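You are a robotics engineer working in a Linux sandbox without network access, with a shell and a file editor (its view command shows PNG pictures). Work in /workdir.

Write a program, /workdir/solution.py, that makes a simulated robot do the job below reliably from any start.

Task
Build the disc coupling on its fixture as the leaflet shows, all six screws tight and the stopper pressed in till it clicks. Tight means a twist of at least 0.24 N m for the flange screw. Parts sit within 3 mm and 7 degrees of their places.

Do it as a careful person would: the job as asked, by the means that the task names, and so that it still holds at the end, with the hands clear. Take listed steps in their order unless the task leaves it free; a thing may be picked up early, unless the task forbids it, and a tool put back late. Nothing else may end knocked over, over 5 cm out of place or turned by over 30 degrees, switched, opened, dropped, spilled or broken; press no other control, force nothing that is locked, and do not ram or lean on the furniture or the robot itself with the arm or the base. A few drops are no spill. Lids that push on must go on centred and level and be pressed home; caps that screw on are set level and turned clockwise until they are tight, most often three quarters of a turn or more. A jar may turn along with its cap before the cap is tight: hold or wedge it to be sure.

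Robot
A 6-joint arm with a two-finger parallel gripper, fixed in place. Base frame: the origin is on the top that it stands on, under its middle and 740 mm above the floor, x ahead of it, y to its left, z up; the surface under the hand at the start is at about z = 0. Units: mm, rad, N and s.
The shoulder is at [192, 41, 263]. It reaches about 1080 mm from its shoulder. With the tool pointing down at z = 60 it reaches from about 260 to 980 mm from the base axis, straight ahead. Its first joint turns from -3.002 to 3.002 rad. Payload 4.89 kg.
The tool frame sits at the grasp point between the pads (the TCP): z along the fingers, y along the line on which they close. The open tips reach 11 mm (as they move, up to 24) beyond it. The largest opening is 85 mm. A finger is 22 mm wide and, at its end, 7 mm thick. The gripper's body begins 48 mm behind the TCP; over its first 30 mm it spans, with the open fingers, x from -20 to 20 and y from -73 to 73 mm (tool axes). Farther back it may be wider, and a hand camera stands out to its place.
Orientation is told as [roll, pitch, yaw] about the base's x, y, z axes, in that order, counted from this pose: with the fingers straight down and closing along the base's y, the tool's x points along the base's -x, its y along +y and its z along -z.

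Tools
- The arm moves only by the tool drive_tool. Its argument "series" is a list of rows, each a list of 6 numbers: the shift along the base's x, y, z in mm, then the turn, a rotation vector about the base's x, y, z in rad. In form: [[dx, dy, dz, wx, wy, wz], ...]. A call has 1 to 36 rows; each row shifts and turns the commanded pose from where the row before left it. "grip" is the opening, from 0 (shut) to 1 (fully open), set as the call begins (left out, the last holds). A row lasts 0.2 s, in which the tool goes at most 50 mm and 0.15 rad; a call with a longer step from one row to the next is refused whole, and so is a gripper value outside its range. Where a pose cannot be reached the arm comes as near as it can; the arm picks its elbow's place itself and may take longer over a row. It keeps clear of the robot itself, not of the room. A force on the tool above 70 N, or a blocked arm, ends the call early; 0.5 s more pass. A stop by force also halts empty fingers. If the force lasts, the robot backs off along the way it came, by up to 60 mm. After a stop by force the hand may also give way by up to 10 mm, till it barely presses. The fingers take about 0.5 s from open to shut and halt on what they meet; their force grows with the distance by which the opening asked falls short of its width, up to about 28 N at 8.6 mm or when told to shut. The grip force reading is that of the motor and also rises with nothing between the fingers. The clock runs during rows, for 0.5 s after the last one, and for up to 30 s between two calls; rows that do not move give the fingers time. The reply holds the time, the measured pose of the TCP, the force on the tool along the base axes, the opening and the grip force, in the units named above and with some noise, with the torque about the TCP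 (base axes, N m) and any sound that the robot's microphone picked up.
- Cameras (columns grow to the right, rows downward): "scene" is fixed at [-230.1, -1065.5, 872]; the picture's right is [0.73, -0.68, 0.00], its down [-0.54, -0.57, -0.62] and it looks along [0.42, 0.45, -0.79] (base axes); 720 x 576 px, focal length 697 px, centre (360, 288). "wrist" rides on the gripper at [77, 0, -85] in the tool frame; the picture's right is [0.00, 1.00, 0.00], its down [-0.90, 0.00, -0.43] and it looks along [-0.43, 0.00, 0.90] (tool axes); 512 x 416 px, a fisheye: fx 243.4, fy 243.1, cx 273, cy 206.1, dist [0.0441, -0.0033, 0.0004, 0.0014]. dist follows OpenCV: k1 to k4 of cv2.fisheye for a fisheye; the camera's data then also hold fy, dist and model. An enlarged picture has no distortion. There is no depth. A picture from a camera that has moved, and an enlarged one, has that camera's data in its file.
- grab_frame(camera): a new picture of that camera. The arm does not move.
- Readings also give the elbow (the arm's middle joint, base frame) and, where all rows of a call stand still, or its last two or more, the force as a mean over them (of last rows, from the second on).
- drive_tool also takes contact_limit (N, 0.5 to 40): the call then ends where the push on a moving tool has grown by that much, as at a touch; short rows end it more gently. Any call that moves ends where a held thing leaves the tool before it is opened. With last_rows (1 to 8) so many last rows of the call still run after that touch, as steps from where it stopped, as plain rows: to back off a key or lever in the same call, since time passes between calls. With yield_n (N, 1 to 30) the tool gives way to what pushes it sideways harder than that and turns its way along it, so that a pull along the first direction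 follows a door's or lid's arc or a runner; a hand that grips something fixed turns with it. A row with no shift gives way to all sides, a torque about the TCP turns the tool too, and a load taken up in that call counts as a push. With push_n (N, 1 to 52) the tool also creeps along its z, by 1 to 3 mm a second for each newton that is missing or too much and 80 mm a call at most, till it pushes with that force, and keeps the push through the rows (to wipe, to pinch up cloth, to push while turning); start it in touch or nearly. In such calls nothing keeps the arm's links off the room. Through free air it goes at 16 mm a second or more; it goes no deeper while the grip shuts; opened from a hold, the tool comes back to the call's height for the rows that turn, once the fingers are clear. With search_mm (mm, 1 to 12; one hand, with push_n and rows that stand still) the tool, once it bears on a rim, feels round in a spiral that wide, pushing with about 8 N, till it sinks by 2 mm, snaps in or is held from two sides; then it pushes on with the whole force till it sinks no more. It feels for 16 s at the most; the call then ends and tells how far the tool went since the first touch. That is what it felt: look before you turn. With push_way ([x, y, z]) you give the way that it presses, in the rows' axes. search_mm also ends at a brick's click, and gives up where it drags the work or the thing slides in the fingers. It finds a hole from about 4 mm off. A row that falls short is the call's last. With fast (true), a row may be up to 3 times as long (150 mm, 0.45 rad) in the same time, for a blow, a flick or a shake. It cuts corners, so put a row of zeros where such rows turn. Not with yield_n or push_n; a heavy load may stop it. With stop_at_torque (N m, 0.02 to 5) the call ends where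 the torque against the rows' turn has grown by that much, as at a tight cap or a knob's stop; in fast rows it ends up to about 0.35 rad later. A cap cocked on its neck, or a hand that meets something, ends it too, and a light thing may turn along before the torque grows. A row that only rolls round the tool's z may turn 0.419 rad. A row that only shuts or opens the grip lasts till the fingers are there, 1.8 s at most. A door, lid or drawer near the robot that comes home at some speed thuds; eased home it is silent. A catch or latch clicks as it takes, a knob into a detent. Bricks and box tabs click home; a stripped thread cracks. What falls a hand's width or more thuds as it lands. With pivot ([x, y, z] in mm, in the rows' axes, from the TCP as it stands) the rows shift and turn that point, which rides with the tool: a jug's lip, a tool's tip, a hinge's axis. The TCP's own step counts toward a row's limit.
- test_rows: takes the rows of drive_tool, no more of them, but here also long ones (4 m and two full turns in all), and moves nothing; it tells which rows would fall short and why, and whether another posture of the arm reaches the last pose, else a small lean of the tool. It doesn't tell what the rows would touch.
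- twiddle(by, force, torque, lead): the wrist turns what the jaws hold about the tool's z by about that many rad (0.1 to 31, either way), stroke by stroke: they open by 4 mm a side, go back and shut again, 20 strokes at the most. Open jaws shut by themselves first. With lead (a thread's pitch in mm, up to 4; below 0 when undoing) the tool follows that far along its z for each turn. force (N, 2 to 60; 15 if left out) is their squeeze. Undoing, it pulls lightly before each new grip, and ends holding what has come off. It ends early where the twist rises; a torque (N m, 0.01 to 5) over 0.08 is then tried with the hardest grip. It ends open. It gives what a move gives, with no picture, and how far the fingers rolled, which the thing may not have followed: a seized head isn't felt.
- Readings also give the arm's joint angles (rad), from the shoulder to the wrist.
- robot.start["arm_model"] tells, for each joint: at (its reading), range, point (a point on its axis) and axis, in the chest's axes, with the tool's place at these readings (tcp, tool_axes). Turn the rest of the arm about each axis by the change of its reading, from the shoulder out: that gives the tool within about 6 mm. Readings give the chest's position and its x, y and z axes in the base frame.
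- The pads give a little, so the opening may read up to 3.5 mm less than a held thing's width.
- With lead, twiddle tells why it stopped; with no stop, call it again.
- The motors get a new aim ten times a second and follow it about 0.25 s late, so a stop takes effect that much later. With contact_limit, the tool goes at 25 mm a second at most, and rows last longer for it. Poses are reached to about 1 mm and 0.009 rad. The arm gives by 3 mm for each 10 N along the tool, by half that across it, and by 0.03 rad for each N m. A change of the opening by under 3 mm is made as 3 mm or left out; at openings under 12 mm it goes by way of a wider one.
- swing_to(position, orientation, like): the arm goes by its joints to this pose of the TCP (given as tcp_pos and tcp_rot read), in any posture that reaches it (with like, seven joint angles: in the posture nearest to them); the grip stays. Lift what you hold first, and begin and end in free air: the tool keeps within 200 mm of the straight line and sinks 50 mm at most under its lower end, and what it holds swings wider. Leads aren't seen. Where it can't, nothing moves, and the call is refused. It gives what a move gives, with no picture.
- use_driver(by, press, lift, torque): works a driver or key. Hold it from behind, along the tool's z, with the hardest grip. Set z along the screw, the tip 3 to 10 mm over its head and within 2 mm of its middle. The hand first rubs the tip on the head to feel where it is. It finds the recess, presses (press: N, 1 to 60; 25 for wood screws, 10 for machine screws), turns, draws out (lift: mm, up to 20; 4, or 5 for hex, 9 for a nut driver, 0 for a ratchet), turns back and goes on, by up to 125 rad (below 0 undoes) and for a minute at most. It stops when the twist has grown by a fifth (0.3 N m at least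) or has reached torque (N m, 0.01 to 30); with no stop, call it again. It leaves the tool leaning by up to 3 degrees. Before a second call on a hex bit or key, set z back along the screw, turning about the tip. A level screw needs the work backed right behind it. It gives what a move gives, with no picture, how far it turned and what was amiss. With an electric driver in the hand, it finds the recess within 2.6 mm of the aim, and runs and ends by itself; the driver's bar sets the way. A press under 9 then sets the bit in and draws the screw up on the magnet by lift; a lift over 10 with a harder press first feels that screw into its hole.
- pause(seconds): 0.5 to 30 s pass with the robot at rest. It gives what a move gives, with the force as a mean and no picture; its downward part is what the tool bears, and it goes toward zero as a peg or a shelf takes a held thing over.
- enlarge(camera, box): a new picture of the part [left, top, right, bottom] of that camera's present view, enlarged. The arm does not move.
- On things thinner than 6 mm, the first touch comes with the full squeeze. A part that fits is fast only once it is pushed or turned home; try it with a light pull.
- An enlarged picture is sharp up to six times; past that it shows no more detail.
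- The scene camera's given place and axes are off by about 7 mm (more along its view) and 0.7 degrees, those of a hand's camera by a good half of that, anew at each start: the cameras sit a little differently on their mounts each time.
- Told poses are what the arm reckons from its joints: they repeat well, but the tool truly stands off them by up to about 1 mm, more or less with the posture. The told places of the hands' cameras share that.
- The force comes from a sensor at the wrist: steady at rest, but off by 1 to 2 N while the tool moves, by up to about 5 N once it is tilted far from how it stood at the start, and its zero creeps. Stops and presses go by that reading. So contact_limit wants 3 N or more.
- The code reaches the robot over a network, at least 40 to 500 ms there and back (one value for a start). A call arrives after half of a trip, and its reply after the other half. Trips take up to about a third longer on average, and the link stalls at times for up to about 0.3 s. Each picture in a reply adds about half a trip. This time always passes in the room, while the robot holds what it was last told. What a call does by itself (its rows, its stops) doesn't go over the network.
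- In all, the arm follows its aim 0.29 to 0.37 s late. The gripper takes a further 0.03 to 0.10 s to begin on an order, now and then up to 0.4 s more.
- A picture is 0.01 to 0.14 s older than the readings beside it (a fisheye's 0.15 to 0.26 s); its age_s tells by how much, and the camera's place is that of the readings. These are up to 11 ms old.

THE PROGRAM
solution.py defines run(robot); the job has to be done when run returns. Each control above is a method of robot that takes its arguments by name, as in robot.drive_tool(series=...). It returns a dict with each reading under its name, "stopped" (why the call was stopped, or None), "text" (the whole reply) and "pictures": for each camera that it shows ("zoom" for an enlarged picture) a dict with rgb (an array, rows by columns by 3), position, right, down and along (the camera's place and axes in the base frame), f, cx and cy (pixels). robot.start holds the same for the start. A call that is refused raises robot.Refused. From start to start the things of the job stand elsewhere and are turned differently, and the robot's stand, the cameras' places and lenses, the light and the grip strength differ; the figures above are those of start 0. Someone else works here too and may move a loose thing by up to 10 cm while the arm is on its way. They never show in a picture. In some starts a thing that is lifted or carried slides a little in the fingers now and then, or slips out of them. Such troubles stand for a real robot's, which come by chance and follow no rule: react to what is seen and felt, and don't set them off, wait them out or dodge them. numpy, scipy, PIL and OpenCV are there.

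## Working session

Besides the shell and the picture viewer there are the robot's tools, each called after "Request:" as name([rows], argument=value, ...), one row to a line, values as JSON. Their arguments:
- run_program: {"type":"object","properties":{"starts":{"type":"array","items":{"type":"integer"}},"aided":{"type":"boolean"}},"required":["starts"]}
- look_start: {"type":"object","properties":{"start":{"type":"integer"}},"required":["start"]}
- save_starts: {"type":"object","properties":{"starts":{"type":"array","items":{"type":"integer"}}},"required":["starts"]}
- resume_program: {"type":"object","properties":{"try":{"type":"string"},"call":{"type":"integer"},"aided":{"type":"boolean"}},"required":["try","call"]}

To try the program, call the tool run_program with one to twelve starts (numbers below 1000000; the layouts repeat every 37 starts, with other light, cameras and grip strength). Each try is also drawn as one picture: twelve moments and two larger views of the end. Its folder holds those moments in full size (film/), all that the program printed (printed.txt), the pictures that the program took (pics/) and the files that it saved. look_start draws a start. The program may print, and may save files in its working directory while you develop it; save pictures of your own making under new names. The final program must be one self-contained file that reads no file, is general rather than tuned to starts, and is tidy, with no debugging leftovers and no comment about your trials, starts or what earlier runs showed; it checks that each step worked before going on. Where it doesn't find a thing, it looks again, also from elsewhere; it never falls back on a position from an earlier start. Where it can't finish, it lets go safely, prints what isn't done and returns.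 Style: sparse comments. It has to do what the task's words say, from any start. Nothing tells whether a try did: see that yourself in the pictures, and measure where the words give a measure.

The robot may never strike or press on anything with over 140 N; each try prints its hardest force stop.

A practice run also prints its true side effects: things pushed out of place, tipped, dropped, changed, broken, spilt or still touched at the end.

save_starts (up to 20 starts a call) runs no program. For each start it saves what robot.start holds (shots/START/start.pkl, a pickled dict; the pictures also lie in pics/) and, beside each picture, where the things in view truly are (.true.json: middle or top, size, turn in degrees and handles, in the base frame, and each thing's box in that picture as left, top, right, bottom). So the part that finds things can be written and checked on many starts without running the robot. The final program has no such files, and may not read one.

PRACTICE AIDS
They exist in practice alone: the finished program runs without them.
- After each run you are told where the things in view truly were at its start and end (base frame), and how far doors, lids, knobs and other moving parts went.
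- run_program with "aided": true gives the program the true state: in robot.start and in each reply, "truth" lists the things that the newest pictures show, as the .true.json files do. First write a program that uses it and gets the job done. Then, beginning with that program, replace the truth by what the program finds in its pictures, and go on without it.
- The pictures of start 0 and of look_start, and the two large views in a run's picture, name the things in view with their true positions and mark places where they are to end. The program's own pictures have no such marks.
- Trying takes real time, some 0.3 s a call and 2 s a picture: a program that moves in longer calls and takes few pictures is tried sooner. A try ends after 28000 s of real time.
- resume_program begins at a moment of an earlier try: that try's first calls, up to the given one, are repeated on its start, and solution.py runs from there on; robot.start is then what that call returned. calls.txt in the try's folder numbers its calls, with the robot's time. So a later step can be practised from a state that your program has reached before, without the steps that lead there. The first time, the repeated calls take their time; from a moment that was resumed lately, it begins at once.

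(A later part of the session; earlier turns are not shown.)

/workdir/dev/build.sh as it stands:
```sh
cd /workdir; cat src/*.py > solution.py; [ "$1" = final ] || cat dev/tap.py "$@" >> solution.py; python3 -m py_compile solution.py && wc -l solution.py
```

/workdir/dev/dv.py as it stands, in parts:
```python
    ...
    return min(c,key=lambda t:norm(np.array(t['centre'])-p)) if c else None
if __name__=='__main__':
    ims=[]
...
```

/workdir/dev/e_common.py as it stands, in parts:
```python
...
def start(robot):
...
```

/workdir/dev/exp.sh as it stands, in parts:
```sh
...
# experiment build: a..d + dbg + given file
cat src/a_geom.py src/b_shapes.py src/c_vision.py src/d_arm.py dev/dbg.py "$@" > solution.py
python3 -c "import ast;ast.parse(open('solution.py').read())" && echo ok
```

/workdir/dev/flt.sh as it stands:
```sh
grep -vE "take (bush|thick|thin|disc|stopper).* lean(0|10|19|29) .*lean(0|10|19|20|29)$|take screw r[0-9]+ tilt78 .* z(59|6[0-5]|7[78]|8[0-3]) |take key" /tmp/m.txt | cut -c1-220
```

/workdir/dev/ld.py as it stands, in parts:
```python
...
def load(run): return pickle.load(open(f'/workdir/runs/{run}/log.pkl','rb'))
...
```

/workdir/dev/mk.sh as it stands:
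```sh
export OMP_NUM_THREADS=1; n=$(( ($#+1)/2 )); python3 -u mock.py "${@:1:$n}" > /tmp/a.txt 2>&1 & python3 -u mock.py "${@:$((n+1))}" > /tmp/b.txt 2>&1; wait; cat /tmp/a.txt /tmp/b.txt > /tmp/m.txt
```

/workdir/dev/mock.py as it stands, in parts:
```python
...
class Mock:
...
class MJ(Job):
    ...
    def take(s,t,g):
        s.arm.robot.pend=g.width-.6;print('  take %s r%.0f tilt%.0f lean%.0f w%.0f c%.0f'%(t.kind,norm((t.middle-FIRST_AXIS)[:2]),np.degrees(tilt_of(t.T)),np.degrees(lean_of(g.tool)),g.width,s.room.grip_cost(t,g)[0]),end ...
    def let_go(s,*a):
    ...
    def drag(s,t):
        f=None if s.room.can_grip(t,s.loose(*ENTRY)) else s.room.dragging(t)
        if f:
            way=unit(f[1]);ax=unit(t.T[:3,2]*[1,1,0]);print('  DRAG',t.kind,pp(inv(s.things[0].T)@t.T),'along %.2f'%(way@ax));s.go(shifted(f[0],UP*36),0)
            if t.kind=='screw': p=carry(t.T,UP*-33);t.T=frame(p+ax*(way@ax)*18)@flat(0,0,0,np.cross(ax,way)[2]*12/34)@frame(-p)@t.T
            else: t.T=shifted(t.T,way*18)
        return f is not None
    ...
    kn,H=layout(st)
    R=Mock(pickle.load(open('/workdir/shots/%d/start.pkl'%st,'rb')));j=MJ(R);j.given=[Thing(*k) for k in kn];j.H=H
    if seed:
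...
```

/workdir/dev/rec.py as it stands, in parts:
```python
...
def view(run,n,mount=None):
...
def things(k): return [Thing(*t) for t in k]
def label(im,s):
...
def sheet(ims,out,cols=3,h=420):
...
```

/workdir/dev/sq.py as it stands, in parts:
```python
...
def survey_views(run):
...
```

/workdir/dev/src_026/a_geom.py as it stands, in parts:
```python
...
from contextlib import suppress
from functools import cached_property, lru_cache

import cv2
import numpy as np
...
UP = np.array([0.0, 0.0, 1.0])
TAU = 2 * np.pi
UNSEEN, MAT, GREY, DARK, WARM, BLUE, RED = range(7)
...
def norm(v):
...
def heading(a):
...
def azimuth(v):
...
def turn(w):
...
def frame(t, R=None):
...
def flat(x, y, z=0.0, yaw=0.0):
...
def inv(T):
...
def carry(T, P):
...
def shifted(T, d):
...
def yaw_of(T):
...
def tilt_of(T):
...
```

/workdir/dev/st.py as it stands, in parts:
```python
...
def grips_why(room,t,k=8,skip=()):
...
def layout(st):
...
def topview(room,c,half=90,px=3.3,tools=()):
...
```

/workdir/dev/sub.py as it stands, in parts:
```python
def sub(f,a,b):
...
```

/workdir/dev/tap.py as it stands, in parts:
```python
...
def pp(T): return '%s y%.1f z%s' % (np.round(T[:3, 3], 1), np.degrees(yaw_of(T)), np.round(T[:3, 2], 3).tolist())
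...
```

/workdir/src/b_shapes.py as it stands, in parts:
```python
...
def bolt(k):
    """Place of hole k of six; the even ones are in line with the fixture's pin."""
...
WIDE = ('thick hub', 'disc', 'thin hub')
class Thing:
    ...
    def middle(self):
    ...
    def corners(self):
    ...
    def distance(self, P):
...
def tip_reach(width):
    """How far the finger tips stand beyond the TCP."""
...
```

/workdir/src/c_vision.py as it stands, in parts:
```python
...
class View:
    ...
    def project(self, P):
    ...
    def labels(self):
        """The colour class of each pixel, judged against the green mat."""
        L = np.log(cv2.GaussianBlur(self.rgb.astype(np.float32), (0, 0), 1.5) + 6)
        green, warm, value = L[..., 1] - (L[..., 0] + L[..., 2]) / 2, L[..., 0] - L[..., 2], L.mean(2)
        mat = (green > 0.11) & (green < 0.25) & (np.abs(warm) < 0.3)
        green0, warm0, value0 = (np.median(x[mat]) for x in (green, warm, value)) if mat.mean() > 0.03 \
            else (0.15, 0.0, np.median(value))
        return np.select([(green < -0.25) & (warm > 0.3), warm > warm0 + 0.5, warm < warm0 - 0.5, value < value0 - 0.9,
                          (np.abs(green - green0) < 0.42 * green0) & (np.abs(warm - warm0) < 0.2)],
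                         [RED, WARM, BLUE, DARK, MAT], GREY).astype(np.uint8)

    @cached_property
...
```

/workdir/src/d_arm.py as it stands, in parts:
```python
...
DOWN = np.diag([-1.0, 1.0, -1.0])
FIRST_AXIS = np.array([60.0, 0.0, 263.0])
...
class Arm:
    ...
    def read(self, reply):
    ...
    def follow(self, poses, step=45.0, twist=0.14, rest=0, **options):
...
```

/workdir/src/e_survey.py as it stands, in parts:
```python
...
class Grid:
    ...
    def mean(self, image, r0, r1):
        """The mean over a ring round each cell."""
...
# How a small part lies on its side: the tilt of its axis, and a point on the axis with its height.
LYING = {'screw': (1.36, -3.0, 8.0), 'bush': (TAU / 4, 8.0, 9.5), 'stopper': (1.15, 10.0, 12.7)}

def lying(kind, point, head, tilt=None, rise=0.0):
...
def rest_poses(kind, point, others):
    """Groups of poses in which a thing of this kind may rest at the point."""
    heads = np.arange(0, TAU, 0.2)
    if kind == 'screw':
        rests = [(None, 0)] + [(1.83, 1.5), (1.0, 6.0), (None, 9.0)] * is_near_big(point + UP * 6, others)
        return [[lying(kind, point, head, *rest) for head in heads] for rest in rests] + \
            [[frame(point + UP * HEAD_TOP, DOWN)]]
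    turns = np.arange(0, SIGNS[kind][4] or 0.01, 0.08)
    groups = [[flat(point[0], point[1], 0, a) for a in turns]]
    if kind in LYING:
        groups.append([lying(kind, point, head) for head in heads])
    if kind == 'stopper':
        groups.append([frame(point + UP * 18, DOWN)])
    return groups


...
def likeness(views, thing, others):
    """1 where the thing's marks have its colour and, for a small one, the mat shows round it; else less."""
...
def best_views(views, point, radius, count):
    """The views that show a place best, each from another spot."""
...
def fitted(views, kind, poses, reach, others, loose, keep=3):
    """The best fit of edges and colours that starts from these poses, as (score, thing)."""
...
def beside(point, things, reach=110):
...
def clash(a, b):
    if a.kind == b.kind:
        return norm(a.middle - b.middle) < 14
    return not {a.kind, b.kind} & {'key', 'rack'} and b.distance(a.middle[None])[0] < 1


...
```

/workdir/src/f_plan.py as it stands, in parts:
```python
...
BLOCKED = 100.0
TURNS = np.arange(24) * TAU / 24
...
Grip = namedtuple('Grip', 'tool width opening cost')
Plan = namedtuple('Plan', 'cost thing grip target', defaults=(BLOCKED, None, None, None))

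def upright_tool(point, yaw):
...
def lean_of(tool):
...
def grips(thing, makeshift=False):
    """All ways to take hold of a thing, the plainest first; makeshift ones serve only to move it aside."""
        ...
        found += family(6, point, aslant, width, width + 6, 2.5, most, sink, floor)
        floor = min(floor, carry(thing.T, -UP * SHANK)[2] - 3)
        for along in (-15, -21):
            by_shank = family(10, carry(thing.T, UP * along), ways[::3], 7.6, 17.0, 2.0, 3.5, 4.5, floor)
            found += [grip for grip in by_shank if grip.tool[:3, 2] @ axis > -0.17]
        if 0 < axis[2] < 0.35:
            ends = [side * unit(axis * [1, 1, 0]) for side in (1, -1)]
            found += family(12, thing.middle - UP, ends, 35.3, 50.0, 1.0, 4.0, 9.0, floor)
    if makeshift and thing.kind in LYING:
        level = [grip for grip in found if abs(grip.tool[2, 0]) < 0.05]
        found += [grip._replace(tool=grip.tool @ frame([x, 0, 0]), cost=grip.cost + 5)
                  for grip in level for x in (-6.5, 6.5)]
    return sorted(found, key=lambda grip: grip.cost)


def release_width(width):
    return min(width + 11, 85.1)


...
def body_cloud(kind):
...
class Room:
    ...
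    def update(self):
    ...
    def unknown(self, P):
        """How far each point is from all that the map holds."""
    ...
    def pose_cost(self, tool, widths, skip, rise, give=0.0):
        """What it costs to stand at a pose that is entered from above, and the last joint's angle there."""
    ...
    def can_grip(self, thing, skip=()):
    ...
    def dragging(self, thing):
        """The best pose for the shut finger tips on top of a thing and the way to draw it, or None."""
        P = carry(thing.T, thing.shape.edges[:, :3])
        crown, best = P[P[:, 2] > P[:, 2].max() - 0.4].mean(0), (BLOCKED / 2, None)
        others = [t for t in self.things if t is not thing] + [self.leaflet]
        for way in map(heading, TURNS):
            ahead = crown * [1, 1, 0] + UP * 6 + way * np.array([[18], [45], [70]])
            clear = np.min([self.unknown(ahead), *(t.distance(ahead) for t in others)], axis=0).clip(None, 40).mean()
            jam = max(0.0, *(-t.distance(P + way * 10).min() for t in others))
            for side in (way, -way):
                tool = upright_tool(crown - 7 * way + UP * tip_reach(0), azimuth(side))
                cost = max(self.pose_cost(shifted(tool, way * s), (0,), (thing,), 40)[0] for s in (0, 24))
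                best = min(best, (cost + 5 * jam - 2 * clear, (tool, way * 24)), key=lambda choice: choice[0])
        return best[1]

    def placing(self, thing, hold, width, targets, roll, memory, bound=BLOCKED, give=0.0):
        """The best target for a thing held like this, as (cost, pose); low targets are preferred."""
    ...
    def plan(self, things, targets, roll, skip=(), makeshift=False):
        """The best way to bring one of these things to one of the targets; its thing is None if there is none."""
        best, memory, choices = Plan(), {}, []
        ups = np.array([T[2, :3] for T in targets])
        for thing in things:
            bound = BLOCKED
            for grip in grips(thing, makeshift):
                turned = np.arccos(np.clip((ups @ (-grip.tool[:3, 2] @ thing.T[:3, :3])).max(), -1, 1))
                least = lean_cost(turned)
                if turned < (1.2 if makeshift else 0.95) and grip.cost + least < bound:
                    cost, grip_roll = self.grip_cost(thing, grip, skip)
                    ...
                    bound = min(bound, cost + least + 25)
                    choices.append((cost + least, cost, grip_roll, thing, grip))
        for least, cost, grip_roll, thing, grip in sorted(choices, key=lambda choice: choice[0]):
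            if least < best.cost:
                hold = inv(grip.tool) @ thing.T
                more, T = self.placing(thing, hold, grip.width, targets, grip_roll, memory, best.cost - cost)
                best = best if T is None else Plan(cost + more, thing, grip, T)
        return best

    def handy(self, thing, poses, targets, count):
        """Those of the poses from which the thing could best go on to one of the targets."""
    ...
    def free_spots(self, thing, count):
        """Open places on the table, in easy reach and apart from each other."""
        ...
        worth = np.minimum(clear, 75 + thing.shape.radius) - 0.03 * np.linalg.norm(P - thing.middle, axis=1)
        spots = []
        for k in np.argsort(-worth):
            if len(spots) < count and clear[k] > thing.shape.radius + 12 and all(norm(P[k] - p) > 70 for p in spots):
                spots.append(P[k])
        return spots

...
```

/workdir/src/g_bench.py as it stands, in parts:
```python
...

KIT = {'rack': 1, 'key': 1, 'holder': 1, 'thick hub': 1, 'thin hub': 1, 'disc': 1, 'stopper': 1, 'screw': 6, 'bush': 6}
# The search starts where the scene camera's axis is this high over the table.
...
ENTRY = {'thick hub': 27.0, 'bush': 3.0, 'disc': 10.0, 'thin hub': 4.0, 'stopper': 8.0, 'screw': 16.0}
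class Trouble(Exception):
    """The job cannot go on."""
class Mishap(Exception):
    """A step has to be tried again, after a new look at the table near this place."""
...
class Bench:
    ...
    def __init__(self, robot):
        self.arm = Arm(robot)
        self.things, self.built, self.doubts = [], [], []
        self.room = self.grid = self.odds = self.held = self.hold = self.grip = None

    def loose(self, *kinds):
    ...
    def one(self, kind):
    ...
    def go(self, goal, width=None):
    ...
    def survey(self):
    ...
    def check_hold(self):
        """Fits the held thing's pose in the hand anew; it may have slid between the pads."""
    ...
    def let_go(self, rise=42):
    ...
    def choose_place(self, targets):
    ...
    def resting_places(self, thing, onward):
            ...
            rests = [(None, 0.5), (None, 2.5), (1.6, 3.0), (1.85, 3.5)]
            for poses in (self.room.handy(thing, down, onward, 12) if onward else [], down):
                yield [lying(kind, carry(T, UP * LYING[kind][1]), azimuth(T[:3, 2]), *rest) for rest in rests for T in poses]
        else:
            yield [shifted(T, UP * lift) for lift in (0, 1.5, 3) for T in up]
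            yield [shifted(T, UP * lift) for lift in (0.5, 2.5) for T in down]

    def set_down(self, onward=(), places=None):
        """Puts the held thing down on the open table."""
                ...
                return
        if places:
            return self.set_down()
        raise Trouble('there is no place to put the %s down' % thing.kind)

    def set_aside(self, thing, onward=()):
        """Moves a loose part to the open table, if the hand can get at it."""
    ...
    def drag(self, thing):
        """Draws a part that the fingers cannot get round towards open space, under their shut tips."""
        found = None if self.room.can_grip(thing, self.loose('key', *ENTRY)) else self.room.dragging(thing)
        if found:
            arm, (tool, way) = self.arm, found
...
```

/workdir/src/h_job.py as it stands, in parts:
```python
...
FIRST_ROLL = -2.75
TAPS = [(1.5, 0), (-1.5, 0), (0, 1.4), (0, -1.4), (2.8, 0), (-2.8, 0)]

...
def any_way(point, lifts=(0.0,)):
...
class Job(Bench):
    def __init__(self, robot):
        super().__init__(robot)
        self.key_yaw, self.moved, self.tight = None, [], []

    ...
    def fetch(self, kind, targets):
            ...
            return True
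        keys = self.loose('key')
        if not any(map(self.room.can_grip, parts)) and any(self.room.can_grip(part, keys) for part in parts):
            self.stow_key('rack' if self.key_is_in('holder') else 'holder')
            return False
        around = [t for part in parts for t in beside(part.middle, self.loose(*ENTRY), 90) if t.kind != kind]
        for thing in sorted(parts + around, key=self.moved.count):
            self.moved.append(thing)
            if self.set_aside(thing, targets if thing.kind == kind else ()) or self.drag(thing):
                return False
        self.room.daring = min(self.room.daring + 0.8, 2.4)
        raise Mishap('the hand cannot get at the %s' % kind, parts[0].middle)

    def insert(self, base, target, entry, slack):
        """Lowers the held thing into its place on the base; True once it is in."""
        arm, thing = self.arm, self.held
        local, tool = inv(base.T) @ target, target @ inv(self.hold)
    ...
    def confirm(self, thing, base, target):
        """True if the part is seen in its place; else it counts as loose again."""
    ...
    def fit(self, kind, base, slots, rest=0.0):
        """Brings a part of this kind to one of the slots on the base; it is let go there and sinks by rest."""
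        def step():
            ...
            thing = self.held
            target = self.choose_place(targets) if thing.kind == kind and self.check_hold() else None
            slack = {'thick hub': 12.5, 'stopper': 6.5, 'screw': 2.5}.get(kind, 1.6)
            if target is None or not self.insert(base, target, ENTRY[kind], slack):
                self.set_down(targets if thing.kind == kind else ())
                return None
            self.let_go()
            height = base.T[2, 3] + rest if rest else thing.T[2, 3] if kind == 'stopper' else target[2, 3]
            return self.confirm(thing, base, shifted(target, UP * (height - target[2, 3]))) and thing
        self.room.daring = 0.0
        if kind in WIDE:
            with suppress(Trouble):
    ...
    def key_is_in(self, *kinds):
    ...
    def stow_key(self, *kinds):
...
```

```bash
cd /workdir/dev; grep -n "found stopper" ../runs/027_start117/log.txt; cat > t64.py <<'E'
from sq import *
run='27:117';S,V=survey_views(run);p=np.array([25,-610,9.]);ims=[]
for VV in (V[:42],V[42:]):
  for v in best_views(VV,p,25,3):
    u,w=v.project(p).astype(int);im=v.rgb[max(w-60,0):w+60,max(u-60,0):u+60,::-1].copy();lab=(v.labels[max(w-60,0):w+60,max(u-60,0):u+60]*40).astype(np.uint8)
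    ims.append(label(cv2.resize(np.vstack([im,np.dstack([lab]*3)]),None,fx=2,fy=2),str(v.n)))
  ch=best_views(VV,p+UP*6,25,3)
  for poses in rest_poses('stopper',p*[1,1,0],[]):
    s,t=fitted(ch,'stopper',poses,10,[],[9,9,.35,.003,.003,.3]);print('%.2f'%s,pp(t.T),'like %.2f'%likeness(ch,t,[]))
ims.append(label(view(run,806).rgb[...,::-1].copy(),'806'))
sheet(ims,'o',7,400)
E
python3 t64.py
```

```text
71:    found stopper 0.98 [  25.4 -610.3    0.1] y0.0 z[0.0, 0.0, 1.0] err[ 0.4 -0.3  0.1] tilt0
806:    found stopper 0.44 [  14.3 -606.4    8.6] y-16.9 z[0.873, -0.265, 0.409] err[-2.9  1.2  3.3] tilt0
1646:    found stopper 0.68 [ 277.4 -712.7    0. ] y0.0 z[-0.0, -0.0, 1.0] err[ 252.4 -102.7    0. ] tilt0
1666:    found stopper 0.39 [  14.7 -610.     8.6] y-0.6 z[0.913, -0.009, 0.409] err[-2.1 -0.1  3.3] tilt0
0.96 [  25.34 -610.33    0.12] yaw-0.0 z[0. 0. 1.] like 1.00
0.74 [  30.27 -618.25    8.75] yaw123.0 z[-0.496  0.766  0.409] like 1.00
0.52 [  23.34 -611.96   18.03] yaw-180.0 z[ 0.  0. -1.] like 1.00
0.86 [  25.4  -610.18    0.1 ] yaw-0.0 z[0. 0. 1.] like 1.00
0.39 [  25.66 -619.32    8.7 ] yaw92.1 z[-0.033  0.912  0.409] like 0.70
0.55 [  25.08 -611.1    18.02] yaw180.0 z[ 0.  0. -1.] like 1.00
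```

View /workdir/v/o.png

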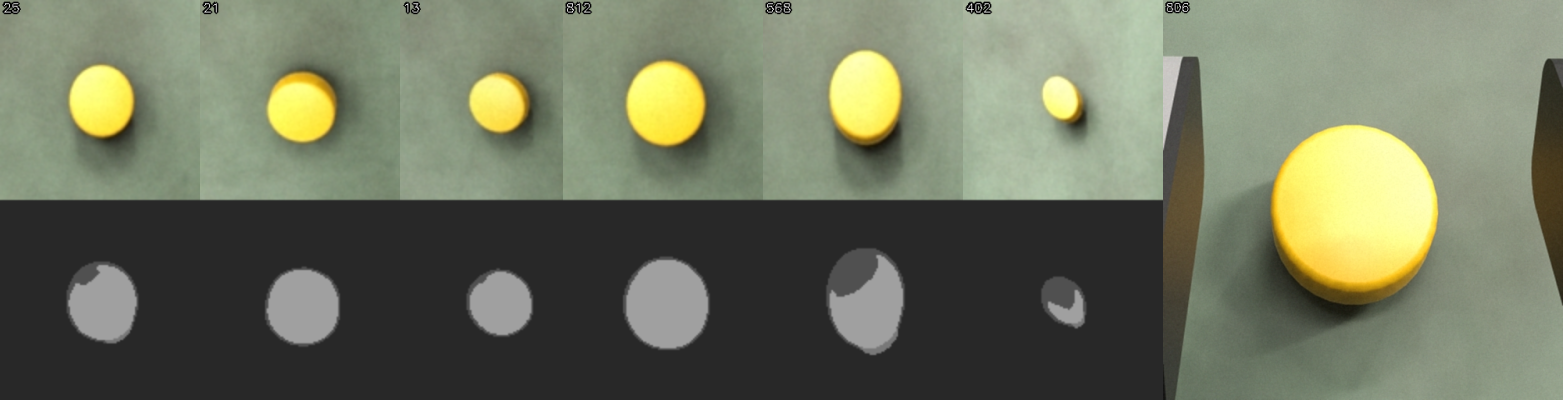

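```bash
cd /workdir/dev; python3 - <<'E'
from sub import sub
sub('c_vision.py','''        return np.select([(green < -0.25) & (warm > 0.3), warm > warm0 + 0.5, warm < warm0 - 0.5, value < value0 - 0.9,
                          (np.abs(green - green0) < 0.42 * green0) & (np.abs(warm - warm0) < 0.2)],
                         [RED, WARM, BLUE, DARK, MAT], GREY).astype(np.uint8)
''','''        glare = L[..., 0] > np.log(252)
        classes = {RED: (green < -0.25) & (warm > 0.3), WARM: warm > warm0 + 0.5 - 0.3 * glare,
                   BLUE: warm < warm0 - 0.5, DARK: value < value0 - 0.9,
                   MAT: (np.abs(green - green0) < 0.42 * green0) & (np.abs(warm - warm0) < 0.2)}
        return np.select(list(classes.values()), list(classes), GREY).astype(np.uint8)
''')
sub('e_survey.py','''    return not {a.kind, b.kind} & {'key', 'rack'} and b.distance(a.middle[None])[0] < 1
''','''    kinds = {a.kind, b.kind}
    return 'key' not in kinds and kinds != {'screw', 'rack'} and b.distance(a.middle[None])[0] < 1
''')
sub('h_job.py','''            target = self.choose_place(targets) if thing.kind == kind and self.check_hold() else None
            slack = {'thick hub': 12.5, 'stopper': 6.5, 'screw': 2.5}.get(kind, 1.6)
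            if target is None or not self.insert(base, target, ENTRY[kind], slack):
                self.set_down(targets if thing.kind == kind else ())
                return None
            self.let_go()
            height = base.T[2, 3] + rest if rest else thing.T[2, 3] if kind == 'stopper' else target[2, 3]
            return self.confirm(thing, base, shifted(target, UP * (height - target[2, 3]))) and thing
''','''            for _ in range(2 * (thing.kind == kind)):
                target = self.choose_place(targets) if self.check_hold() else None
                if target is not None and self.insert(base, target, ENTRY[kind], SLACK.get(kind, 1.6)):
                    self.let_go()
                    height = base.T[2, 3] + rest if rest else (thing.T if kind == 'stopper' else target)[2, 3]
                    return self.confirm(thing, base, shifted(target, UP * (height - target[2, 3]))) and thing
            return self.set_down(targets if thing.kind == kind else ())
''')
sub('h_job.py','''TAPS = [''','''# How far above its place a part may stop and yet be in.
SLACK = {'thick hub': 12.5, 'stopper': 6.5, 'screw': 2.5}
TAPS = [''')
sub('g_bench.py','''        if places:
            return self.set_down()
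        raise Trouble('there is no place to put the %s down' % thing.kind)
''','''        self.set_down() if places else self.shed()

    def shed(self):
        """Stands the held thing on an open place, whichever way it hangs, and lets it settle."""
        thing, spots = self.held, self.room.free_spots(self.held, 1)
        if not spots:
            raise Trouble('there is no place to put the %s down' % thing.kind)
        tool = upright_tool(spots[0], azimuth(spots[0] - FIRST_AXIS))
        tool = shifted(tool, (spots[0] - carry(tool @ self.hold, thing.shape.middle)) * [1, 1, 0])
        low = min(Thing(thing.kind, tool @ self.hold).corners[:, 2].min(), -tip_reach(0))
        self.go(shifted(tool, UP * (38 - low)))
        self.arm.follow([shifted(tool, UP * (tip_reach(0) + 1))], step=3, contact_limit=4)
        self.let_go(70)
        self.things.remove(thing)
        raise Mishap('the %s had to be put down' % thing.kind, spots[0])
''')
sub('f_plan.py','''        spots = []
        for k in np.argsort(-worth):
            if len(spots) < count and clear[k] > thing.shape.radius + 12 and all(norm(P[k] - p) > 70 for p in spots):
''','''        spots, least = [], 12 + (46 if thing.kind in WIDE else thing.shape.radius)
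        for k in np.argsort(-worth):
            if len(spots) < count and clear[k] > least and all(norm(P[k] - p) > 70 for p in spots):
''')
sub('f_plan.py','''    if makeshift and thing.kind in LYING:
        level = [grip for grip in found if abs(grip.tool[2, 0]) < 0.05]
        found += [grip._replace(tool=grip.tool @ frame([x, 0, 0]), cost=grip.cost + 5)
                  for grip in level for x in (-6.5, 6.5)]
''','''    if makeshift and thing.kind in LYING:
        steep = [grip for grip in found if abs(grip.tool[2, 0]) < 0.36]
        found += [grip._replace(tool=shifted(grip.tool, x * np.cross(grip.tool[:3, 1], UP)), cost=grip.cost + 5)
                  for grip in steep for x in (-6.5, 6.5)]
''')
E
cat > mc.py <<'E'
"""random drops of small parts, planner only: mc.py first last"""
import sys,io,contextlib
A=sys.argv[1:];sys.argv=sys.argv[:1]
exec(open('mock.py').read())
LAY=[k for k in range(37) if layout(k)]
def scenario(seed):
    rng=np.random.default_rng(seed);st=LAY[seed%len(LAY)];kn,H=layout(st)
    R=Mock(pickle.load(open('/workdir/shots/%d/start.pkl'%st,'rb')));j=MJ(R);j.given=[Thing(*k) for k in kn];j.H=H
    j.survey();fx=j.things[0];j.key_yaw=yaw_of(j.one('key').T)
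    stage=rng.choice(5,p=[.22,.27,.19,.25,.07]);kind=['bush','screw','bush','screw','stopper'][stage]
    def put(k,T): t=j.loose(k)[0];t.T=T;j.built.append(t);return t
    thick=put('thick hub',fx.T@flat(0,0,20));base,slots,rest=thick,any_way(bolt(1)+UP*11),0
    if stage>0:
        for k in (1,3,5): put('bush',thick.T@frame(bolt(k)+UP*11))
        disc=put('disc',thick.T@flat(0,0,15.5));base,slots,rest=disc,any_way(bolt(1)+UP*12,(12,14.5,17)),16.2
    if stage>1:
        for k in (1,3,5): put('screw',disc.T@frame(bolt(k)+UP*12))
        slots,rest=any_way(bolt(0)+UP*9),0
    if stage>2:
        for k in (0,2,4): put('bush',disc.T@frame(bolt(k)+UP*9))
        thin=put('thin hub',disc.T@flat(0,0,22,TAU/6));base,slots,rest=thin,any_way(bolt(1)+UP*8,(12,14.5,17)),12.2
    if stage>3:
        for k in (1,3,5): put('screw',thin.T@frame(bolt(k)+UP*8))
        slots,rest=any_way(UP*24),0
    parts=j.loose(kind);t=parts[rng.integers(len(parts))]
    if stage>1:
        for o in parts:
            if o is not t: j.things.remove(o)
    else:
        for o in parts:
            if o is not t: o.kind='stopper' if False else o.kind;o.spare=True
    others=[o for o in j.things if o is not t]+[j.room.leaflet]
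    for _ in range(200):
        G=rest_poses(kind,np.zeros(3),[]);g=G[0] if kind=='screw' or rng.random()<.5 else G[rng.integers(1,len(G))];T0=g[rng.integers(len(g))]
        P=carry(T0,t.shape.edges[:,:3]);P=np.vstack([P,carry(T0,body_cloud(kind))*[.5,.5,1]]);u=rng.random()*(rng.random()<.7);p=(t.middle*(1-u)+fx.middle*u)*[1,1,0]
        def free(p): return min(o.distance(P+p).min() for o in others if norm(o.middle-p)<o.shape.radius+45 or o is others[-1])>0.2 and j.room.unknown((p+UP*5)[None])[0]>16
        if not free(p): continue
        w=heading(rng.uniform(0,7));far=rng.exponential(110);hit=False
        for s in range(int(far)):
            if not free(p+w): hit=True;break
            p=p+w
        if not hit and rng.random()<.75: continue
        if hit: q=p-w*rng.exponential(3);p=q if free(q) else p
        L=carry(inv(fx.T),p)
        if L[0]<330 and abs(L[1])<480: break
    t.T=shifted(T0,p);j.room.update();j.mine=t
    return st,stage,j,t,base,slots,rest
_loose=MJ.loose
def fetch(s,kind,targets):
    for o in s.things:
        if getattr(o,'spare',0): o.kind2=o.kind
    f=s.loose;s.loose=lambda *k:[o for o in _loose(s,*k) if not(len(k)==1 and getattr(o,'spare',0))]
    try: return Job.fetch(s,kind,targets)
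    finally: del s.loose
MJ.fetch=fetch
MJ.look_about=lambda s,p,views=():None
if __name__=='__main__' and A:
  for seed in (range(int(A[0]),int(A[1])) if len(A)==2 and A[0]!='l' else map(int,A[1:])):
    st,stage,j,t,base,slots,rest=scenario(seed);T0=t.T.copy();t0=time.time();o=io.StringIO();near=min((x for x in j.things+[j.room.leaflet] if x is not t),key=lambda x:x.distance(t.middle[None])[0])
    with contextlib.redirect_stdout(o):
        try: j.fit(t.kind,base,slots,rest);r='ok'
        except Trouble as e: r='FAIL'
        except Exception: r='CRASH'+traceback.format_exc()
    o=o.getvalue();print(r,seed,'lay',st,'stage',stage,t.kind,'tilt%.0f'%np.degrees(tilt_of(T0)),'r%.0f'%norm((T0[:3,3]-FIRST_AXIS)[:2]),carry(inv(j.things[0].T),T0[:3,3])[:2].round(),near.kind,'takes',o.count('take '),'key',o.count('take key'),'drags',o.count('DRAG'),'%.0fs'%(time.time()-t0),flush=True)
E
export OMP_NUM_THREADS=1; (timeout 500 python3 mc.py 0 100 > /tmp/a.txt 2>&1 & timeout 500 python3 mc.py 100 200 > /tmp/b.txt 2>&1; wait); cat /tmp/a.txt /tmp/b.txt > /tmp/m.txt; wc -l /tmp/m.txt; grep -vE "^ok.*takes [12] key 0 drags 0" /tmp/m.txt
```

```text
39 /tmp/m.txt
FAIL 0 lay 0 stage 2 bush tilt90 r670 [-196. -110.] leaflet takes 0 key 0 drags 0 23s
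ok 1 lay 1 stage 2 bush tilt90 r931 [188. 331.] holder takes 4 key 0 drags 0 5s
ok 2 lay 2 stage 1 screw tilt78 r619 [68.  5.] fixture takes 1 key 0 drags 1 6s
FAIL 4 lay 4 stage 4 stopper tilt180 r873 [ 12. 212.] rack takes 0 key 0 drags 0 6s
ok 7 lay 7 stage 2 bush tilt90 r954 [118. 245.] holder takes 3 key 0 drags 0 3s
FAIL 9 lay 9 stage 3 screw tilt78 r952 [-94. 305.] holder takes 0 key 0 drags 0 18s
Traceback (most recent call last):
  File "/workdir/dev/mc.py", line 59, in <module>
    st,stage,j,t,base,slots,rest=scenario(seed);T0=t.T.copy();t0=time.time();o=io.StringIO();near=min((x for x in j.things+[j.room.leaflet] if x is not t),key=lambda x:x.distance(t.middle[None])[0])
                                 ~~~~~~~~^^^^^^
  File "/workdir/dev/mc.py", line 9, in scenario
    j.survey();fx=j.things[0];j.key_yaw=yaw_of(j.one('key').T)
                                               ~~~~~^^^^^^^
  File "<string>", line 1637, in one
lib.Mishap: the key is not in sight
ok 101 lay 27 stage 4 stopper tilt66 r844 [-48. 157.] rack takes 2 key 0 drags 1 4s
ok 102 lay 28 stage 0 bush tilt90 r655 [-71.   2.] fixture takes 3 key 0 drags 0 4s
FAIL 108 lay 34 stage 3 screw tilt78 r684 [-48. 192.] rack takes 0 key 0 drags 0 41s
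   UNREACH [   9.9 -563.2  268.8] yaw-177.0 z[ 0.  0. -1.] follow leave_start
Traceback (most recent call last):
  File "/workdir/dev/mc.py", line 59, in <module>
    st,stage,j,t,base,slots,rest=scenario(seed);T0=t.T.copy();t0=time.time();o=io.StringIO();near=min((x for x in j.things+[j.room.leaflet] if x is not t),key=lambda x:x.distance(t.middle[None])[0])
                                 ~~~~~~~~^^^^^^
  File "/workdir/dev/mc.py", line 9, in scenario
    j.survey();fx=j.things[0];j.key_yaw=yaw_of(j.one('key').T)
                                               ~~~~~^^^^^^^
  File "<string>", line 1637, in one
lib.Mishap: the key is not in sight
```

```bash
cd /workdir/dev; sed -i 's/^LAY=.*/LAY=[k for k in range(37) if layout(k) and len(layout(k)[0])==20]/' mc.py; python3 - <<'E'
s=open('/workdir/dev/mc.py').read()
s=s.replace("MJ.look_about=lambda s,p,views=():None","""def _la(s,p,views=()):
    s.n_la=getattr(s,'n_la',0)+1
    if s.n_la>3: raise Trouble('stuck')
MJ.look_about=_la""")
s=s.replace("    j.survey();fx","    with contextlib.redirect_stdout(io.StringIO()): j.survey()\n    fx")
open('/workdir/dev/mc.py','w').write(s)
E
cat > mc.sh <<'E'
export OMP_NUM_THREADS=1; h=$(( ($1+$2)/2 )); (timeout 560 python3 mc.py $1 $h > /tmp/a.txt 2>&1 & timeout 560 python3 mc.py $h $2 > /tmp/b.txt 2>&1; wait); cat /tmp/a.txt /tmp/b.txt > /tmp/m.txt; wc -l /tmp/m.txt; grep -vE "^ok.*takes [1-3] key 0 drags 0" /tmp/m.txt
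E
bash mc.sh 0 220
```

```text
119 /tmp/m.txt
FAIL 0 lay 0 stage 2 bush tilt90 r670 [-196. -110.] leaflet takes 0 key 0 drags 0 7s
ok 1 lay 1 stage 2 bush tilt90 r931 [188. 331.] holder takes 4 key 0 drags 0 5s
ok 2 lay 2 stage 1 screw tilt78 r619 [68.  5.] fixture takes 1 key 0 drags 1 6s
FAIL 4 lay 4 stage 4 stopper tilt180 r873 [ 12. 212.] rack takes 0 key 0 drags 0 2s
FAIL 9 lay 9 stage 3 screw tilt78 r952 [-94. 305.] holder takes 0 key 0 drags 0 6s
FAIL 11 lay 13 stage 0 bush tilt90 r724 [ 77. 164.] bush takes 14 key 0 drags 0 9s
FAIL 26 lay 28 stage 2 bush tilt90 r714 [-15.  82.] fixture takes 13 key 0 drags 1 35s
FAIL 28 lay 30 stage 3 screw tilt78 r629 [5. 0.] fixture takes 0 key 0 drags 0 41s
ok 30 lay 32 stage 1 screw tilt78 r883 [-63. 257.] holder takes 4 key 1 drags 0 35s
ok 33 lay 36 stage 1 screw tilt78 r834 [-73. 238.] rack takes 2 key 0 drags 1 26s
FAIL 41 lay 7 stage 4 stopper tilt180 r819 [171. 111.] fixture takes 0 key 0 drags 0 2s
FAIL 45 lay 13 stage 2 bush tilt90 r1113 [-247.  470.] holder takes 0 key 0 drags 0 1s
ok 49 lay 17 stage 1 screw tilt78 r721 [-48.  77.] rack takes 2 key 0 drags 1 25s
ok 112 lay 10 stage 0 bush tilt90 r659 [35. 75.] bush takes 5 key 0 drags 0 11s
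ok 113 lay 13 stage 0 bush tilt90 r704 [-15. 121.] screw takes 5 key 0 drags 1 15s
ok 118 lay 18 stage 4 stopper tilt66 r756 [-37. 118.] rack takes 2 key 0 drags 1 3s
FAIL 119 lay 19 stage 4 stopper tilt180 r704 [20. 81.] fixture takes 0 key 0 drags 0 2s
ok 121 lay 21 stage 2 bush tilt90 r701 [-76.  80.] rack takes 2 key 0 drags 1 5s
FAIL 135 lay 36 stage 2 bush tilt90 r808 [-216.  143.] leaflet takes 0 key 0 drags 0 8s
ok 138 lay 2 stage 2 bush tilt90 r923 [-193.  236.] leaflet takes 2 key 0 drags 1 6s
ok 146 lay 10 stage 3 screw tilt78 r696 [-52.  83.] rack takes 2 key 0 drags 1 44s
ok 155 lay 21 stage 1 screw tilt78 r707 [-44. 100.] rack takes 2 key 0 drags 1 38s
ok 167 lay 33 stage 0 bush tilt90 r809 [-154.  250.] rack takes 5 key 0 drags 0 7s
FAIL 171 lay 1 stage 0 bush tilt90 r991 [-300.  256.] leaflet takes 0 key 0 drags 0 1s
```

```bash
cd /workdir/dev; cat > mcv.py <<'E'
import sys;B=sys.argv[1:];sys.argv=sys.argv[:1]
exec(open('mc.py').read());ims=[]
for seed in map(int,B):
    st,stage,j,t,base,slots,rest=scenario(seed);print('==',seed);grips_why(j.room,t,3);print('  drag',j.room.dragging(t) is not None,'can',j.room.can_grip(t),'can w/o loose',j.room.can_grip(t,j.loose('key',*ENTRY)))
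    ims.append(label(topview(j.room,t.middle,90,1.8),str(seed)))
sheet(ims,'o',4,324)
E
python3 mcv.py 0 9 11 26 135 171 41 45
```

```text
== 0
bush [-196.37 -110.32    9.49] yaw89.4 z[ 0.029 -1.    -0.001] r663 n 420 reach 376
     193 lean 6 w19/34 {'leaflet18': '-12.9@[  8. -30.  14.]'}
     193 lean 6 w19/34 {'leaflet18': '-12.9@[-8. 30. 14.]'}
     196 lean 9 w19/34 {'leaflet18': '-13.0@[ -8. -31.  14.]'}
  drag False can False can w/o loose False
== 9
screw [-94.35 304.6    8.83] yaw-76.8 z[ 0.222 -0.952  0.209] r961 n 834 reach 148
     198 lean 19 w18/32 {'holder3': '-10.9@[-11. -19.  20.]'}
     204 lean 19 w18/24 {'holder3': '-10.2@[-11. -19.  20.]'}
     236 lean 36 w18/24 {'holder3': '-13.3@[ -3. -26.  15.]', 'table': '-0.4@[11. 19. 24.]'}
  drag False can False can w/o loose False
== 11
bush [ 76.6  163.53   9.52] yaw26.4 z[0.967 0.256 0.   ] r724 n 420 reach 420
     4 lean 0 w19/34 {}
     4 lean 0 w19/34 {}
     5 lean 0 w19/34 {}
  drag True can True can w/o loose True
== 26
bush [-14.67  82.39   9.58] yaw95.6 z[-0.817 -0.577 -0.001] r711 n 420 reach 420
     115 lean 20 w19/34 {'fixture0': '-2.2@[-11. -24.  23.]'}
     117 lean 20 w19/34 {'fixture0': '-2.2@[11. 24. 23.]'}
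     118 lean 33 w19/34 {'fixture0': '-2.3@[-11. -24.  23.]'}
  drag True can False can w/o loose False
== 135
bush [-215.77  142.77    9.66] yaw135.6 z[0.113 0.994 0.   ] r814 n 420 reach 342
     175 lean 14 w19/34 {'leaflet18': '-10.9@[-8. 30. 14.]'}
     176 lean 9 w19/34 {'leaflet18': '-10.9@[ 8. 30. 14.]'}
     176 lean 9 w19/34 {'leaflet18': '-10.9@[ -8. -30.  14.]'}
  drag False can False can w/o loose False
== 171
bush [-300.22  255.54    9.46] yaw118.5 z[0.791 0.611 0.   ] r992 n 420 reach 0
  drag False can False can w/o loose False
== 41
stopper [171.47 111.37  18.02] yaw-45.0 z[-0. -0. -1.] r819 n 1296 reach 995
     0 lean 0 w26/42 {}
     0 lean 0 w26/42 {}
     0 lean 0 w26/42 {}
  drag True can True can w/o loose True
== 45
bush [-246.69  469.57    9.5 ] yaw26.4 z[-0.284  0.959  0.   ] r1121 n 420 reach 0
  drag False can False can w/o loose False
```

View /workdir/v/o.png

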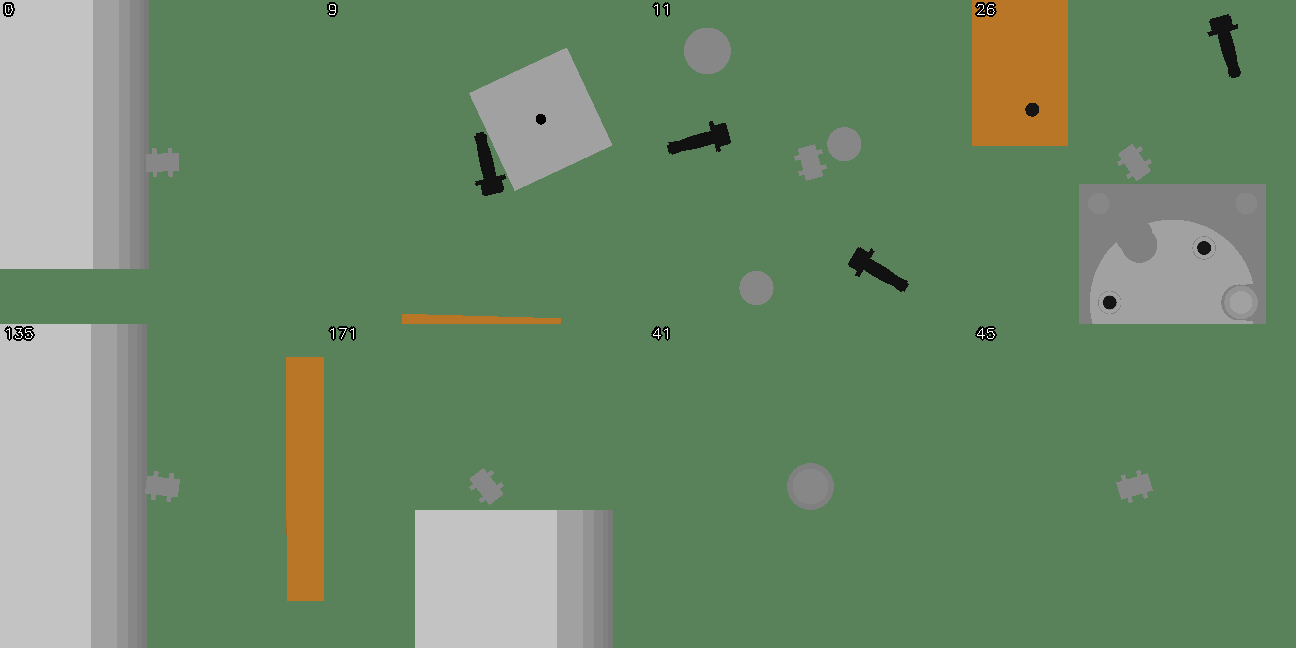

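```bash
cd /workdir/dev; python3 - <<'E'
from sub import sub
sub('e_survey.py',"'stopper': (1.15, 10.0, 12.7)}","'stopper': (TAU / 4, 12.5, 13.0)}")
sub('e_survey.py',"""        groups.append([frame(point + UP * 18, DOWN)])
""","""        groups += [[frame(point + UP * 18, DOWN)], [lying(kind, point, head, 1.15, 0.7) for head in heads]]
""")
sub('f_plan.py','''        crown, best = P[P[:, 2] > P[:, 2].max() - 0.4].mean(0), (BLOCKED / 2, None)
        others = [t for t in self.things if t is not thing] + [self.leaflet]
        for way in map(heading, TURNS):
            ahead = crown * [1, 1, 0] + UP * 6 + way * np.array([[18], [45], [70]])
            clear = np.min([self.unknown(ahead), *(t.distance(ahead) for t in others)], axis=0).clip(None, 40).mean()
            jam = max(0.0, *(-t.distance(P + way * 10).min() for t in others))
            for side in (way, -way):
                tool = upright_tool(crown - 7 * way + UP * tip_reach(0), azimuth(side))
                cost = max(self.pose_cost(shifted(tool, way * s), (0,), (thing,), 40)[0] for s in (0, 24))
                best = min(best, (cost + 5 * jam - 2 * clear, (tool, way * 24)), key=lambda choice: choice[0])
        return best[1]
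''','''        crown, best, choices = P[P[:, 2] > P[:, 2].max() - 0.4].mean(0), (BLOCKED / 2, None), []
        others = [t for t in self.things if t is not thing] + [self.leaflet]
        for way in map(heading, TURNS):
            ahead = crown * [1, 1, 0] + UP * 6 + way * np.array([[18], [45], [70]])
            clear = np.min([self.unknown(ahead), *(t.distance(ahead) for t in others)], axis=0).clip(None, 40).mean()
            jam = max(0.0, *(-t.distance(P + way * 10).min() for t in others))
            for a, lean in product(TURNS[::2], (0, 0.25, -0.25, 0.55, -0.55)):
                tool = upright_tool(crown, azimuth(way) + a) @ frame([0, 0, 0], turn([0, lean, 0]))
                tool = tool @ frame([-11 * np.sign(tool[2, 0].round(3)) * -1, 0, -tip_reach(0)])
                tool = shifted(tool, -way * (3 if lean else 3 + 4 * abs(np.cos(a))))
                choices.append((5 * jam - 2 * clear + 8 * abs(np.sin(a)) + 20 * abs(lean) ** 0.5, tool, way * 24))
        for cost, tool, way in sorted(choices, key=lambda choice: choice[0]):
            if cost < best[0]:
                more = max(self.pose_cost(T, (0,), (thing,), 40)[0] for T in (tool, shifted(tool, way)))
                best = min(best, (cost + more + BLOCKED * (more >= BLOCKED), (tool, way)), key=lambda choice: choice[0])
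        return best[1]
''')
sub('f_plan.py',"[-11 * np.sign(tool[2, 0].round(3)) * -1, 0, -tip_reach(0)]","[11 * np.sign(lean), 0, -tip_reach(0)]")
sub('a_geom.py',"from functools import cached_property, lru_cache\n","from functools import cached_property, lru_cache\nfrom itertools import product\n")
sub('f_plan.py','''        for thing in things:
            bound = BLOCKED
            for grip in grips(thing, makeshift):
''','''        for thing, thing.T in [(t, T) for t in things for T in either_way(t)]:
            bound = BLOCKED
            for grip in grips(thing, makeshift):
''')
sub('f_plan.py','''choices.append((cost + least, cost, grip_roll, thing, grip))
        for least, cost, grip_roll, thing, grip in sorted(choices, key=lambda choice: choice[0]):
            if least < best.cost:
                hold = inv(grip.tool) @ thing.T
                more, T = self.placing(thing, hold, grip.width, targets, grip_roll, memory, best.cost - cost)
                best = best if T is None else Plan(cost + more, thing, grip, T)
        return best
''','''choices.append((cost + least, cost, grip_roll, thing, thing.T, grip))
        for least, cost, grip_roll, thing, T, grip in sorted(choices, key=lambda choice: choice[0]):
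            if least < best.cost:
                hold = inv(grip.tool) @ T
                more, target = self.placing(thing, hold, grip.width, targets, grip_roll, memory, best.cost - cost)
                if target is not None:
                    best, thing.T = Plan(cost + more, thing, grip), T
        return best
''')
sub('f_plan.py',"Plan = namedtuple('Plan', 'cost thing grip target', defaults=(BLOCKED, None, None, None))","Plan = namedtuple('Plan', 'cost thing grip', defaults=(BLOCKED, None, None))")
sub('f_plan.py','''def release_width(width):''','''def either_way(thing):
    """A thing's pose and, for a lying bush, the same with its ends changed."""
    return [thing.T] + [thing.T @ frame(UP * 16, DOWN)] * (thing.kind == 'bush' and tilt_of(thing.T) > 0.6)


def release_width(width):''')
sub('g_bench.py','''            yield [shifted(T, UP * lift) for lift in (0.5, 2.5) for T in down]
''','''            for poses in (self.room.handy(thing, down, onward, 12) if onward else [], down):
                yield [shifted(T, UP * lift) for lift in (0.5, 2.5) for T in poses]
''')
sub('g_bench.py','''        found = None if self.room.can_grip(thing, self.loose('key', *ENTRY)) else self.room.dragging(thing)
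''','''        movable = self.loose('key', *ENTRY) * (self.moved.count(thing) < 2)
        found = None if thing.kind not in LYING or self.room.can_grip(thing, movable) else self.room.dragging(thing)
''')
sub('g_bench.py',"self.things, self.built, self.doubts = [], [], []","self.things, self.built, self.doubts, self.moved = [], [], [], []")
sub('h_job.py',"self.key_yaw, self.moved, self.tight = None, [], []","self.key_yaw, self.tight = None, []")
sub('h_job.py','''        keys = self.loose('key')
        if not any(map(self.room.can_grip, parts)) and any(self.room.can_grip(part, keys) for part in parts):
            self.stow_key('rack' if self.key_is_in('holder') else 'holder')
            return False
        around = [t for part in parts for t in beside(part.middle, self.loose(*ENTRY), 90) if t.kind != kind]
        for thing in sorted(parts + around, key=self.moved.count):
            self.moved.append(thing)
            if self.set_aside(thing, targets if thing.kind == kind else ()) or self.drag(thing):
                return False
''','''        around = [t for part in parts for t in beside(part.middle, self.loose(*ENTRY), 90) if t.kind != kind]
        if not any(map(self.room.can_grip, parts)):
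            around = [key for key in self.loose('key') if any(self.room.can_grip(t, [key]) for t in parts)] + around
        for thing in sorted(parts + around, key=self.moved.count):
            self.moved.append(thing)
            if thing.kind == 'key':
                self.stow_key('rack' if self.key_is_in('holder') else 'holder')
                return False
            if self.set_aside(thing, targets if thing.kind == kind else ()) or self.drag(thing):
                return False
''')
sub('h_job.py',"        self.room.daring = 0.0\n","        self.room.daring, self.moved = 0.0, []\n")
s=open('mock.py').read()
s=s.replace("f=None if s.room.can_grip(t,s.loose(*ENTRY)) else s.room.dragging(t)","f=None if t.kind not in LYING or s.room.can_grip(t,s.loose('key',*ENTRY)*(s.moved.count(t)<2)) else s.room.dragging(t)").replace("'along %.2f'%(way@ax)","'along %.2f lean %.2f'%(way@ax,lean_of(f[0]))")
open('mock.py','w').write(s)
s=open('mc.py').read()
s=s.replace("    o=o.getvalue();","    o=o.getvalue()\n    if A[0]=='l': print(o)\n    ")
open('mc.py','w').write(s)
E
python3 - <<'E'
from lib import *
for lean in (.3,-.3):
    tool=upright_tool(np.zeros(3),0)@frame([0,0,0],turn([0,lean,0]));tool=tool@frame([11*np.sign(lean),0,-tip_reach(0)])
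    print(carry(tool,[[-11,0,tip_reach(0)],[11,0,tip_reach(0)]]))
E
python3 mc.py l 0 9 11 26 135 41 4 119 2>&1 | cut -c1-160
```

```text
[[  0.      0.      0.   ]
 [-21.017   0.      6.501]]
[[21.017  0.     6.501]
 [ 0.     0.     0.   ]]
  DRAG bush [-195.9  -126.32    9.48] yaw-90.6 z[-0.029  1.     0.001] along 0.47 lean 0.55
  take bush r661 tilt90 lean6 w19 c7 -> z9 lean6
  take bush r700 tilt90 lean45 w19 c11 -> z1 lean45
  take bush r741 tilt0 lean10 w19 c1 -> z43 lean10

ok 0 lay 0 stage 2 bush tilt90 r670 [-196. -110.] leaflet takes 3 key 0 drags 1 42s
fitting a screw: the hand cannot get at the screw
fitting a screw: the hand cannot get at the screw
fitting a screw: the hand cannot get at the screw
fitting a screw: the hand cannot get at the screw

FAIL 9 lay 9 stage 3 screw tilt78 r952 [-94. 305.] holder takes 0 key 0 drags 0 9s
  take bush r724 tilt90 lean45 w19 c14 -> z1 lean45
  take bush r720 tilt0 lean0 w19 c0 -> z30 lean0

ok 11 lay 13 stage 0 bush tilt90 r724 [ 77. 164.] bush takes 2 key 0 drags 0 3s
  DRAG bush [-27.74  73.16   9.57] yaw-84.4 z[0.817 0.577 0.001] along 0.58 lean 0.00
  take screw r762 tilt78 lean0 w18 c0 -> z9 lean0
  take screw r756 tilt1 lean39 w18 c17 -> z11 lean39
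  take bush r728 tilt90 lean45 w19 c11 -> z2 lean45
  take bush r685 tilt0 lean10 w19 c1 -> z43 lean10

ok 26 lay 28 stage 2 bush tilt90 r714 [-15.  82.] fixture takes 4 key 0 drags 1 12s
  DRAG bush [-213.96  158.67    9.67] yaw-44.4 z[-0.113 -0.994 -0.   ] along 0.80 lean 0.55
  take bush r796 tilt90 lean9 w19 c23 -> z8 lean9
  take bush r740 tilt90 lean45 w19 c11 -> z2 lean45
  take bush r744 tilt0 lean10 w19 c2 -> z43 lean10

ok 135 lay 36 stage 2 bush tilt90 r808 [-216.  143.] leaflet takes 3 key 0 drags 1 41s
  take stopper r828 tilt66 lean58 w26 c17 -> z80 lean8

ok 41 lay 7 stage 4 stopper tilt66 r830 [155. 122.] fixture takes 1 key 0 drags 0 2s
  take stopper r812 tilt0 lean0 w26 c0 -> z80 lean0

ok 4 lay 4 stage 4 stopper tilt0 r812 [ 90. 160.] fixture takes 1 key 0 drags 0 1s
  DRAG stopper [ -4.05 264.04   8.57] yaw130.3 z[-0.589  0.697  0.408] along -0.98 lean 0.00
  take stopper r879 tilt66 lean13 w26 c7 -> z12 lean11
  take stopper r739 tilt90 lean32 w26 c10 -> z-2 lean58
  take stopper r738 tilt0 lean0 w26 c0 -> z80 lean0

ok 119 lay 19 stage 4 stopper tilt66 r889 [ -4. 264.] holder takes 3 key 0 drags 1 33s
```

```bash
cd /workdir/dev; bash build.sh; (timeout 500 bash mk.sh 3 12; bash flt.sh); python3 t41.py 27:117 27:112 27:125 2>&1 | cut -c1-200
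```

```text
2527 solution.py
START 3
  take screw r921 tilt78 lean6 w18 c1 -> z9 lean6
DONE 3 robot 501 s cpu 74
START 12
finding the key: the key is not in sight
TROUBLE 12 look_about
27:117 ['rack 0.96 e0.0 old0.7', 'thick hub 0.87 e1.1 old143.5', 'thin hub 0.92 e0.6 old253.0', 'disc 0.85 e0.6 old126.5', 'stopper 0.98 e0.5 old229.8', 'screw 0.94 e0.4 old111.5', 'screw 0.92 e1.1 ol
27:112 ['rack 0.98 e0.0 old1.6', 'thick hub 0.87 e1.5 old130.6', 'thin hub 0.95 e0.7 old225.7', 'disc 0.89 e1.0 old139.5', 'stopper 0.93 e0.6 old184.1', 'screw 0.96 e0.7 old103.4', 'screw 0.96 e0.4 ol
27:125 ['rack 0.96 e0.0 old0.8', 'key 0.78 e0.0 old4.8', 'thick hub 0.81 e1.2 old179.6', 'thin hub 0.90 e0.4 old187.5', 'disc 0.78 e0.7 old156.2', 'stopper 0.90 e0.3 old164.2', 'screw 0.93 e0.4 old60.
```

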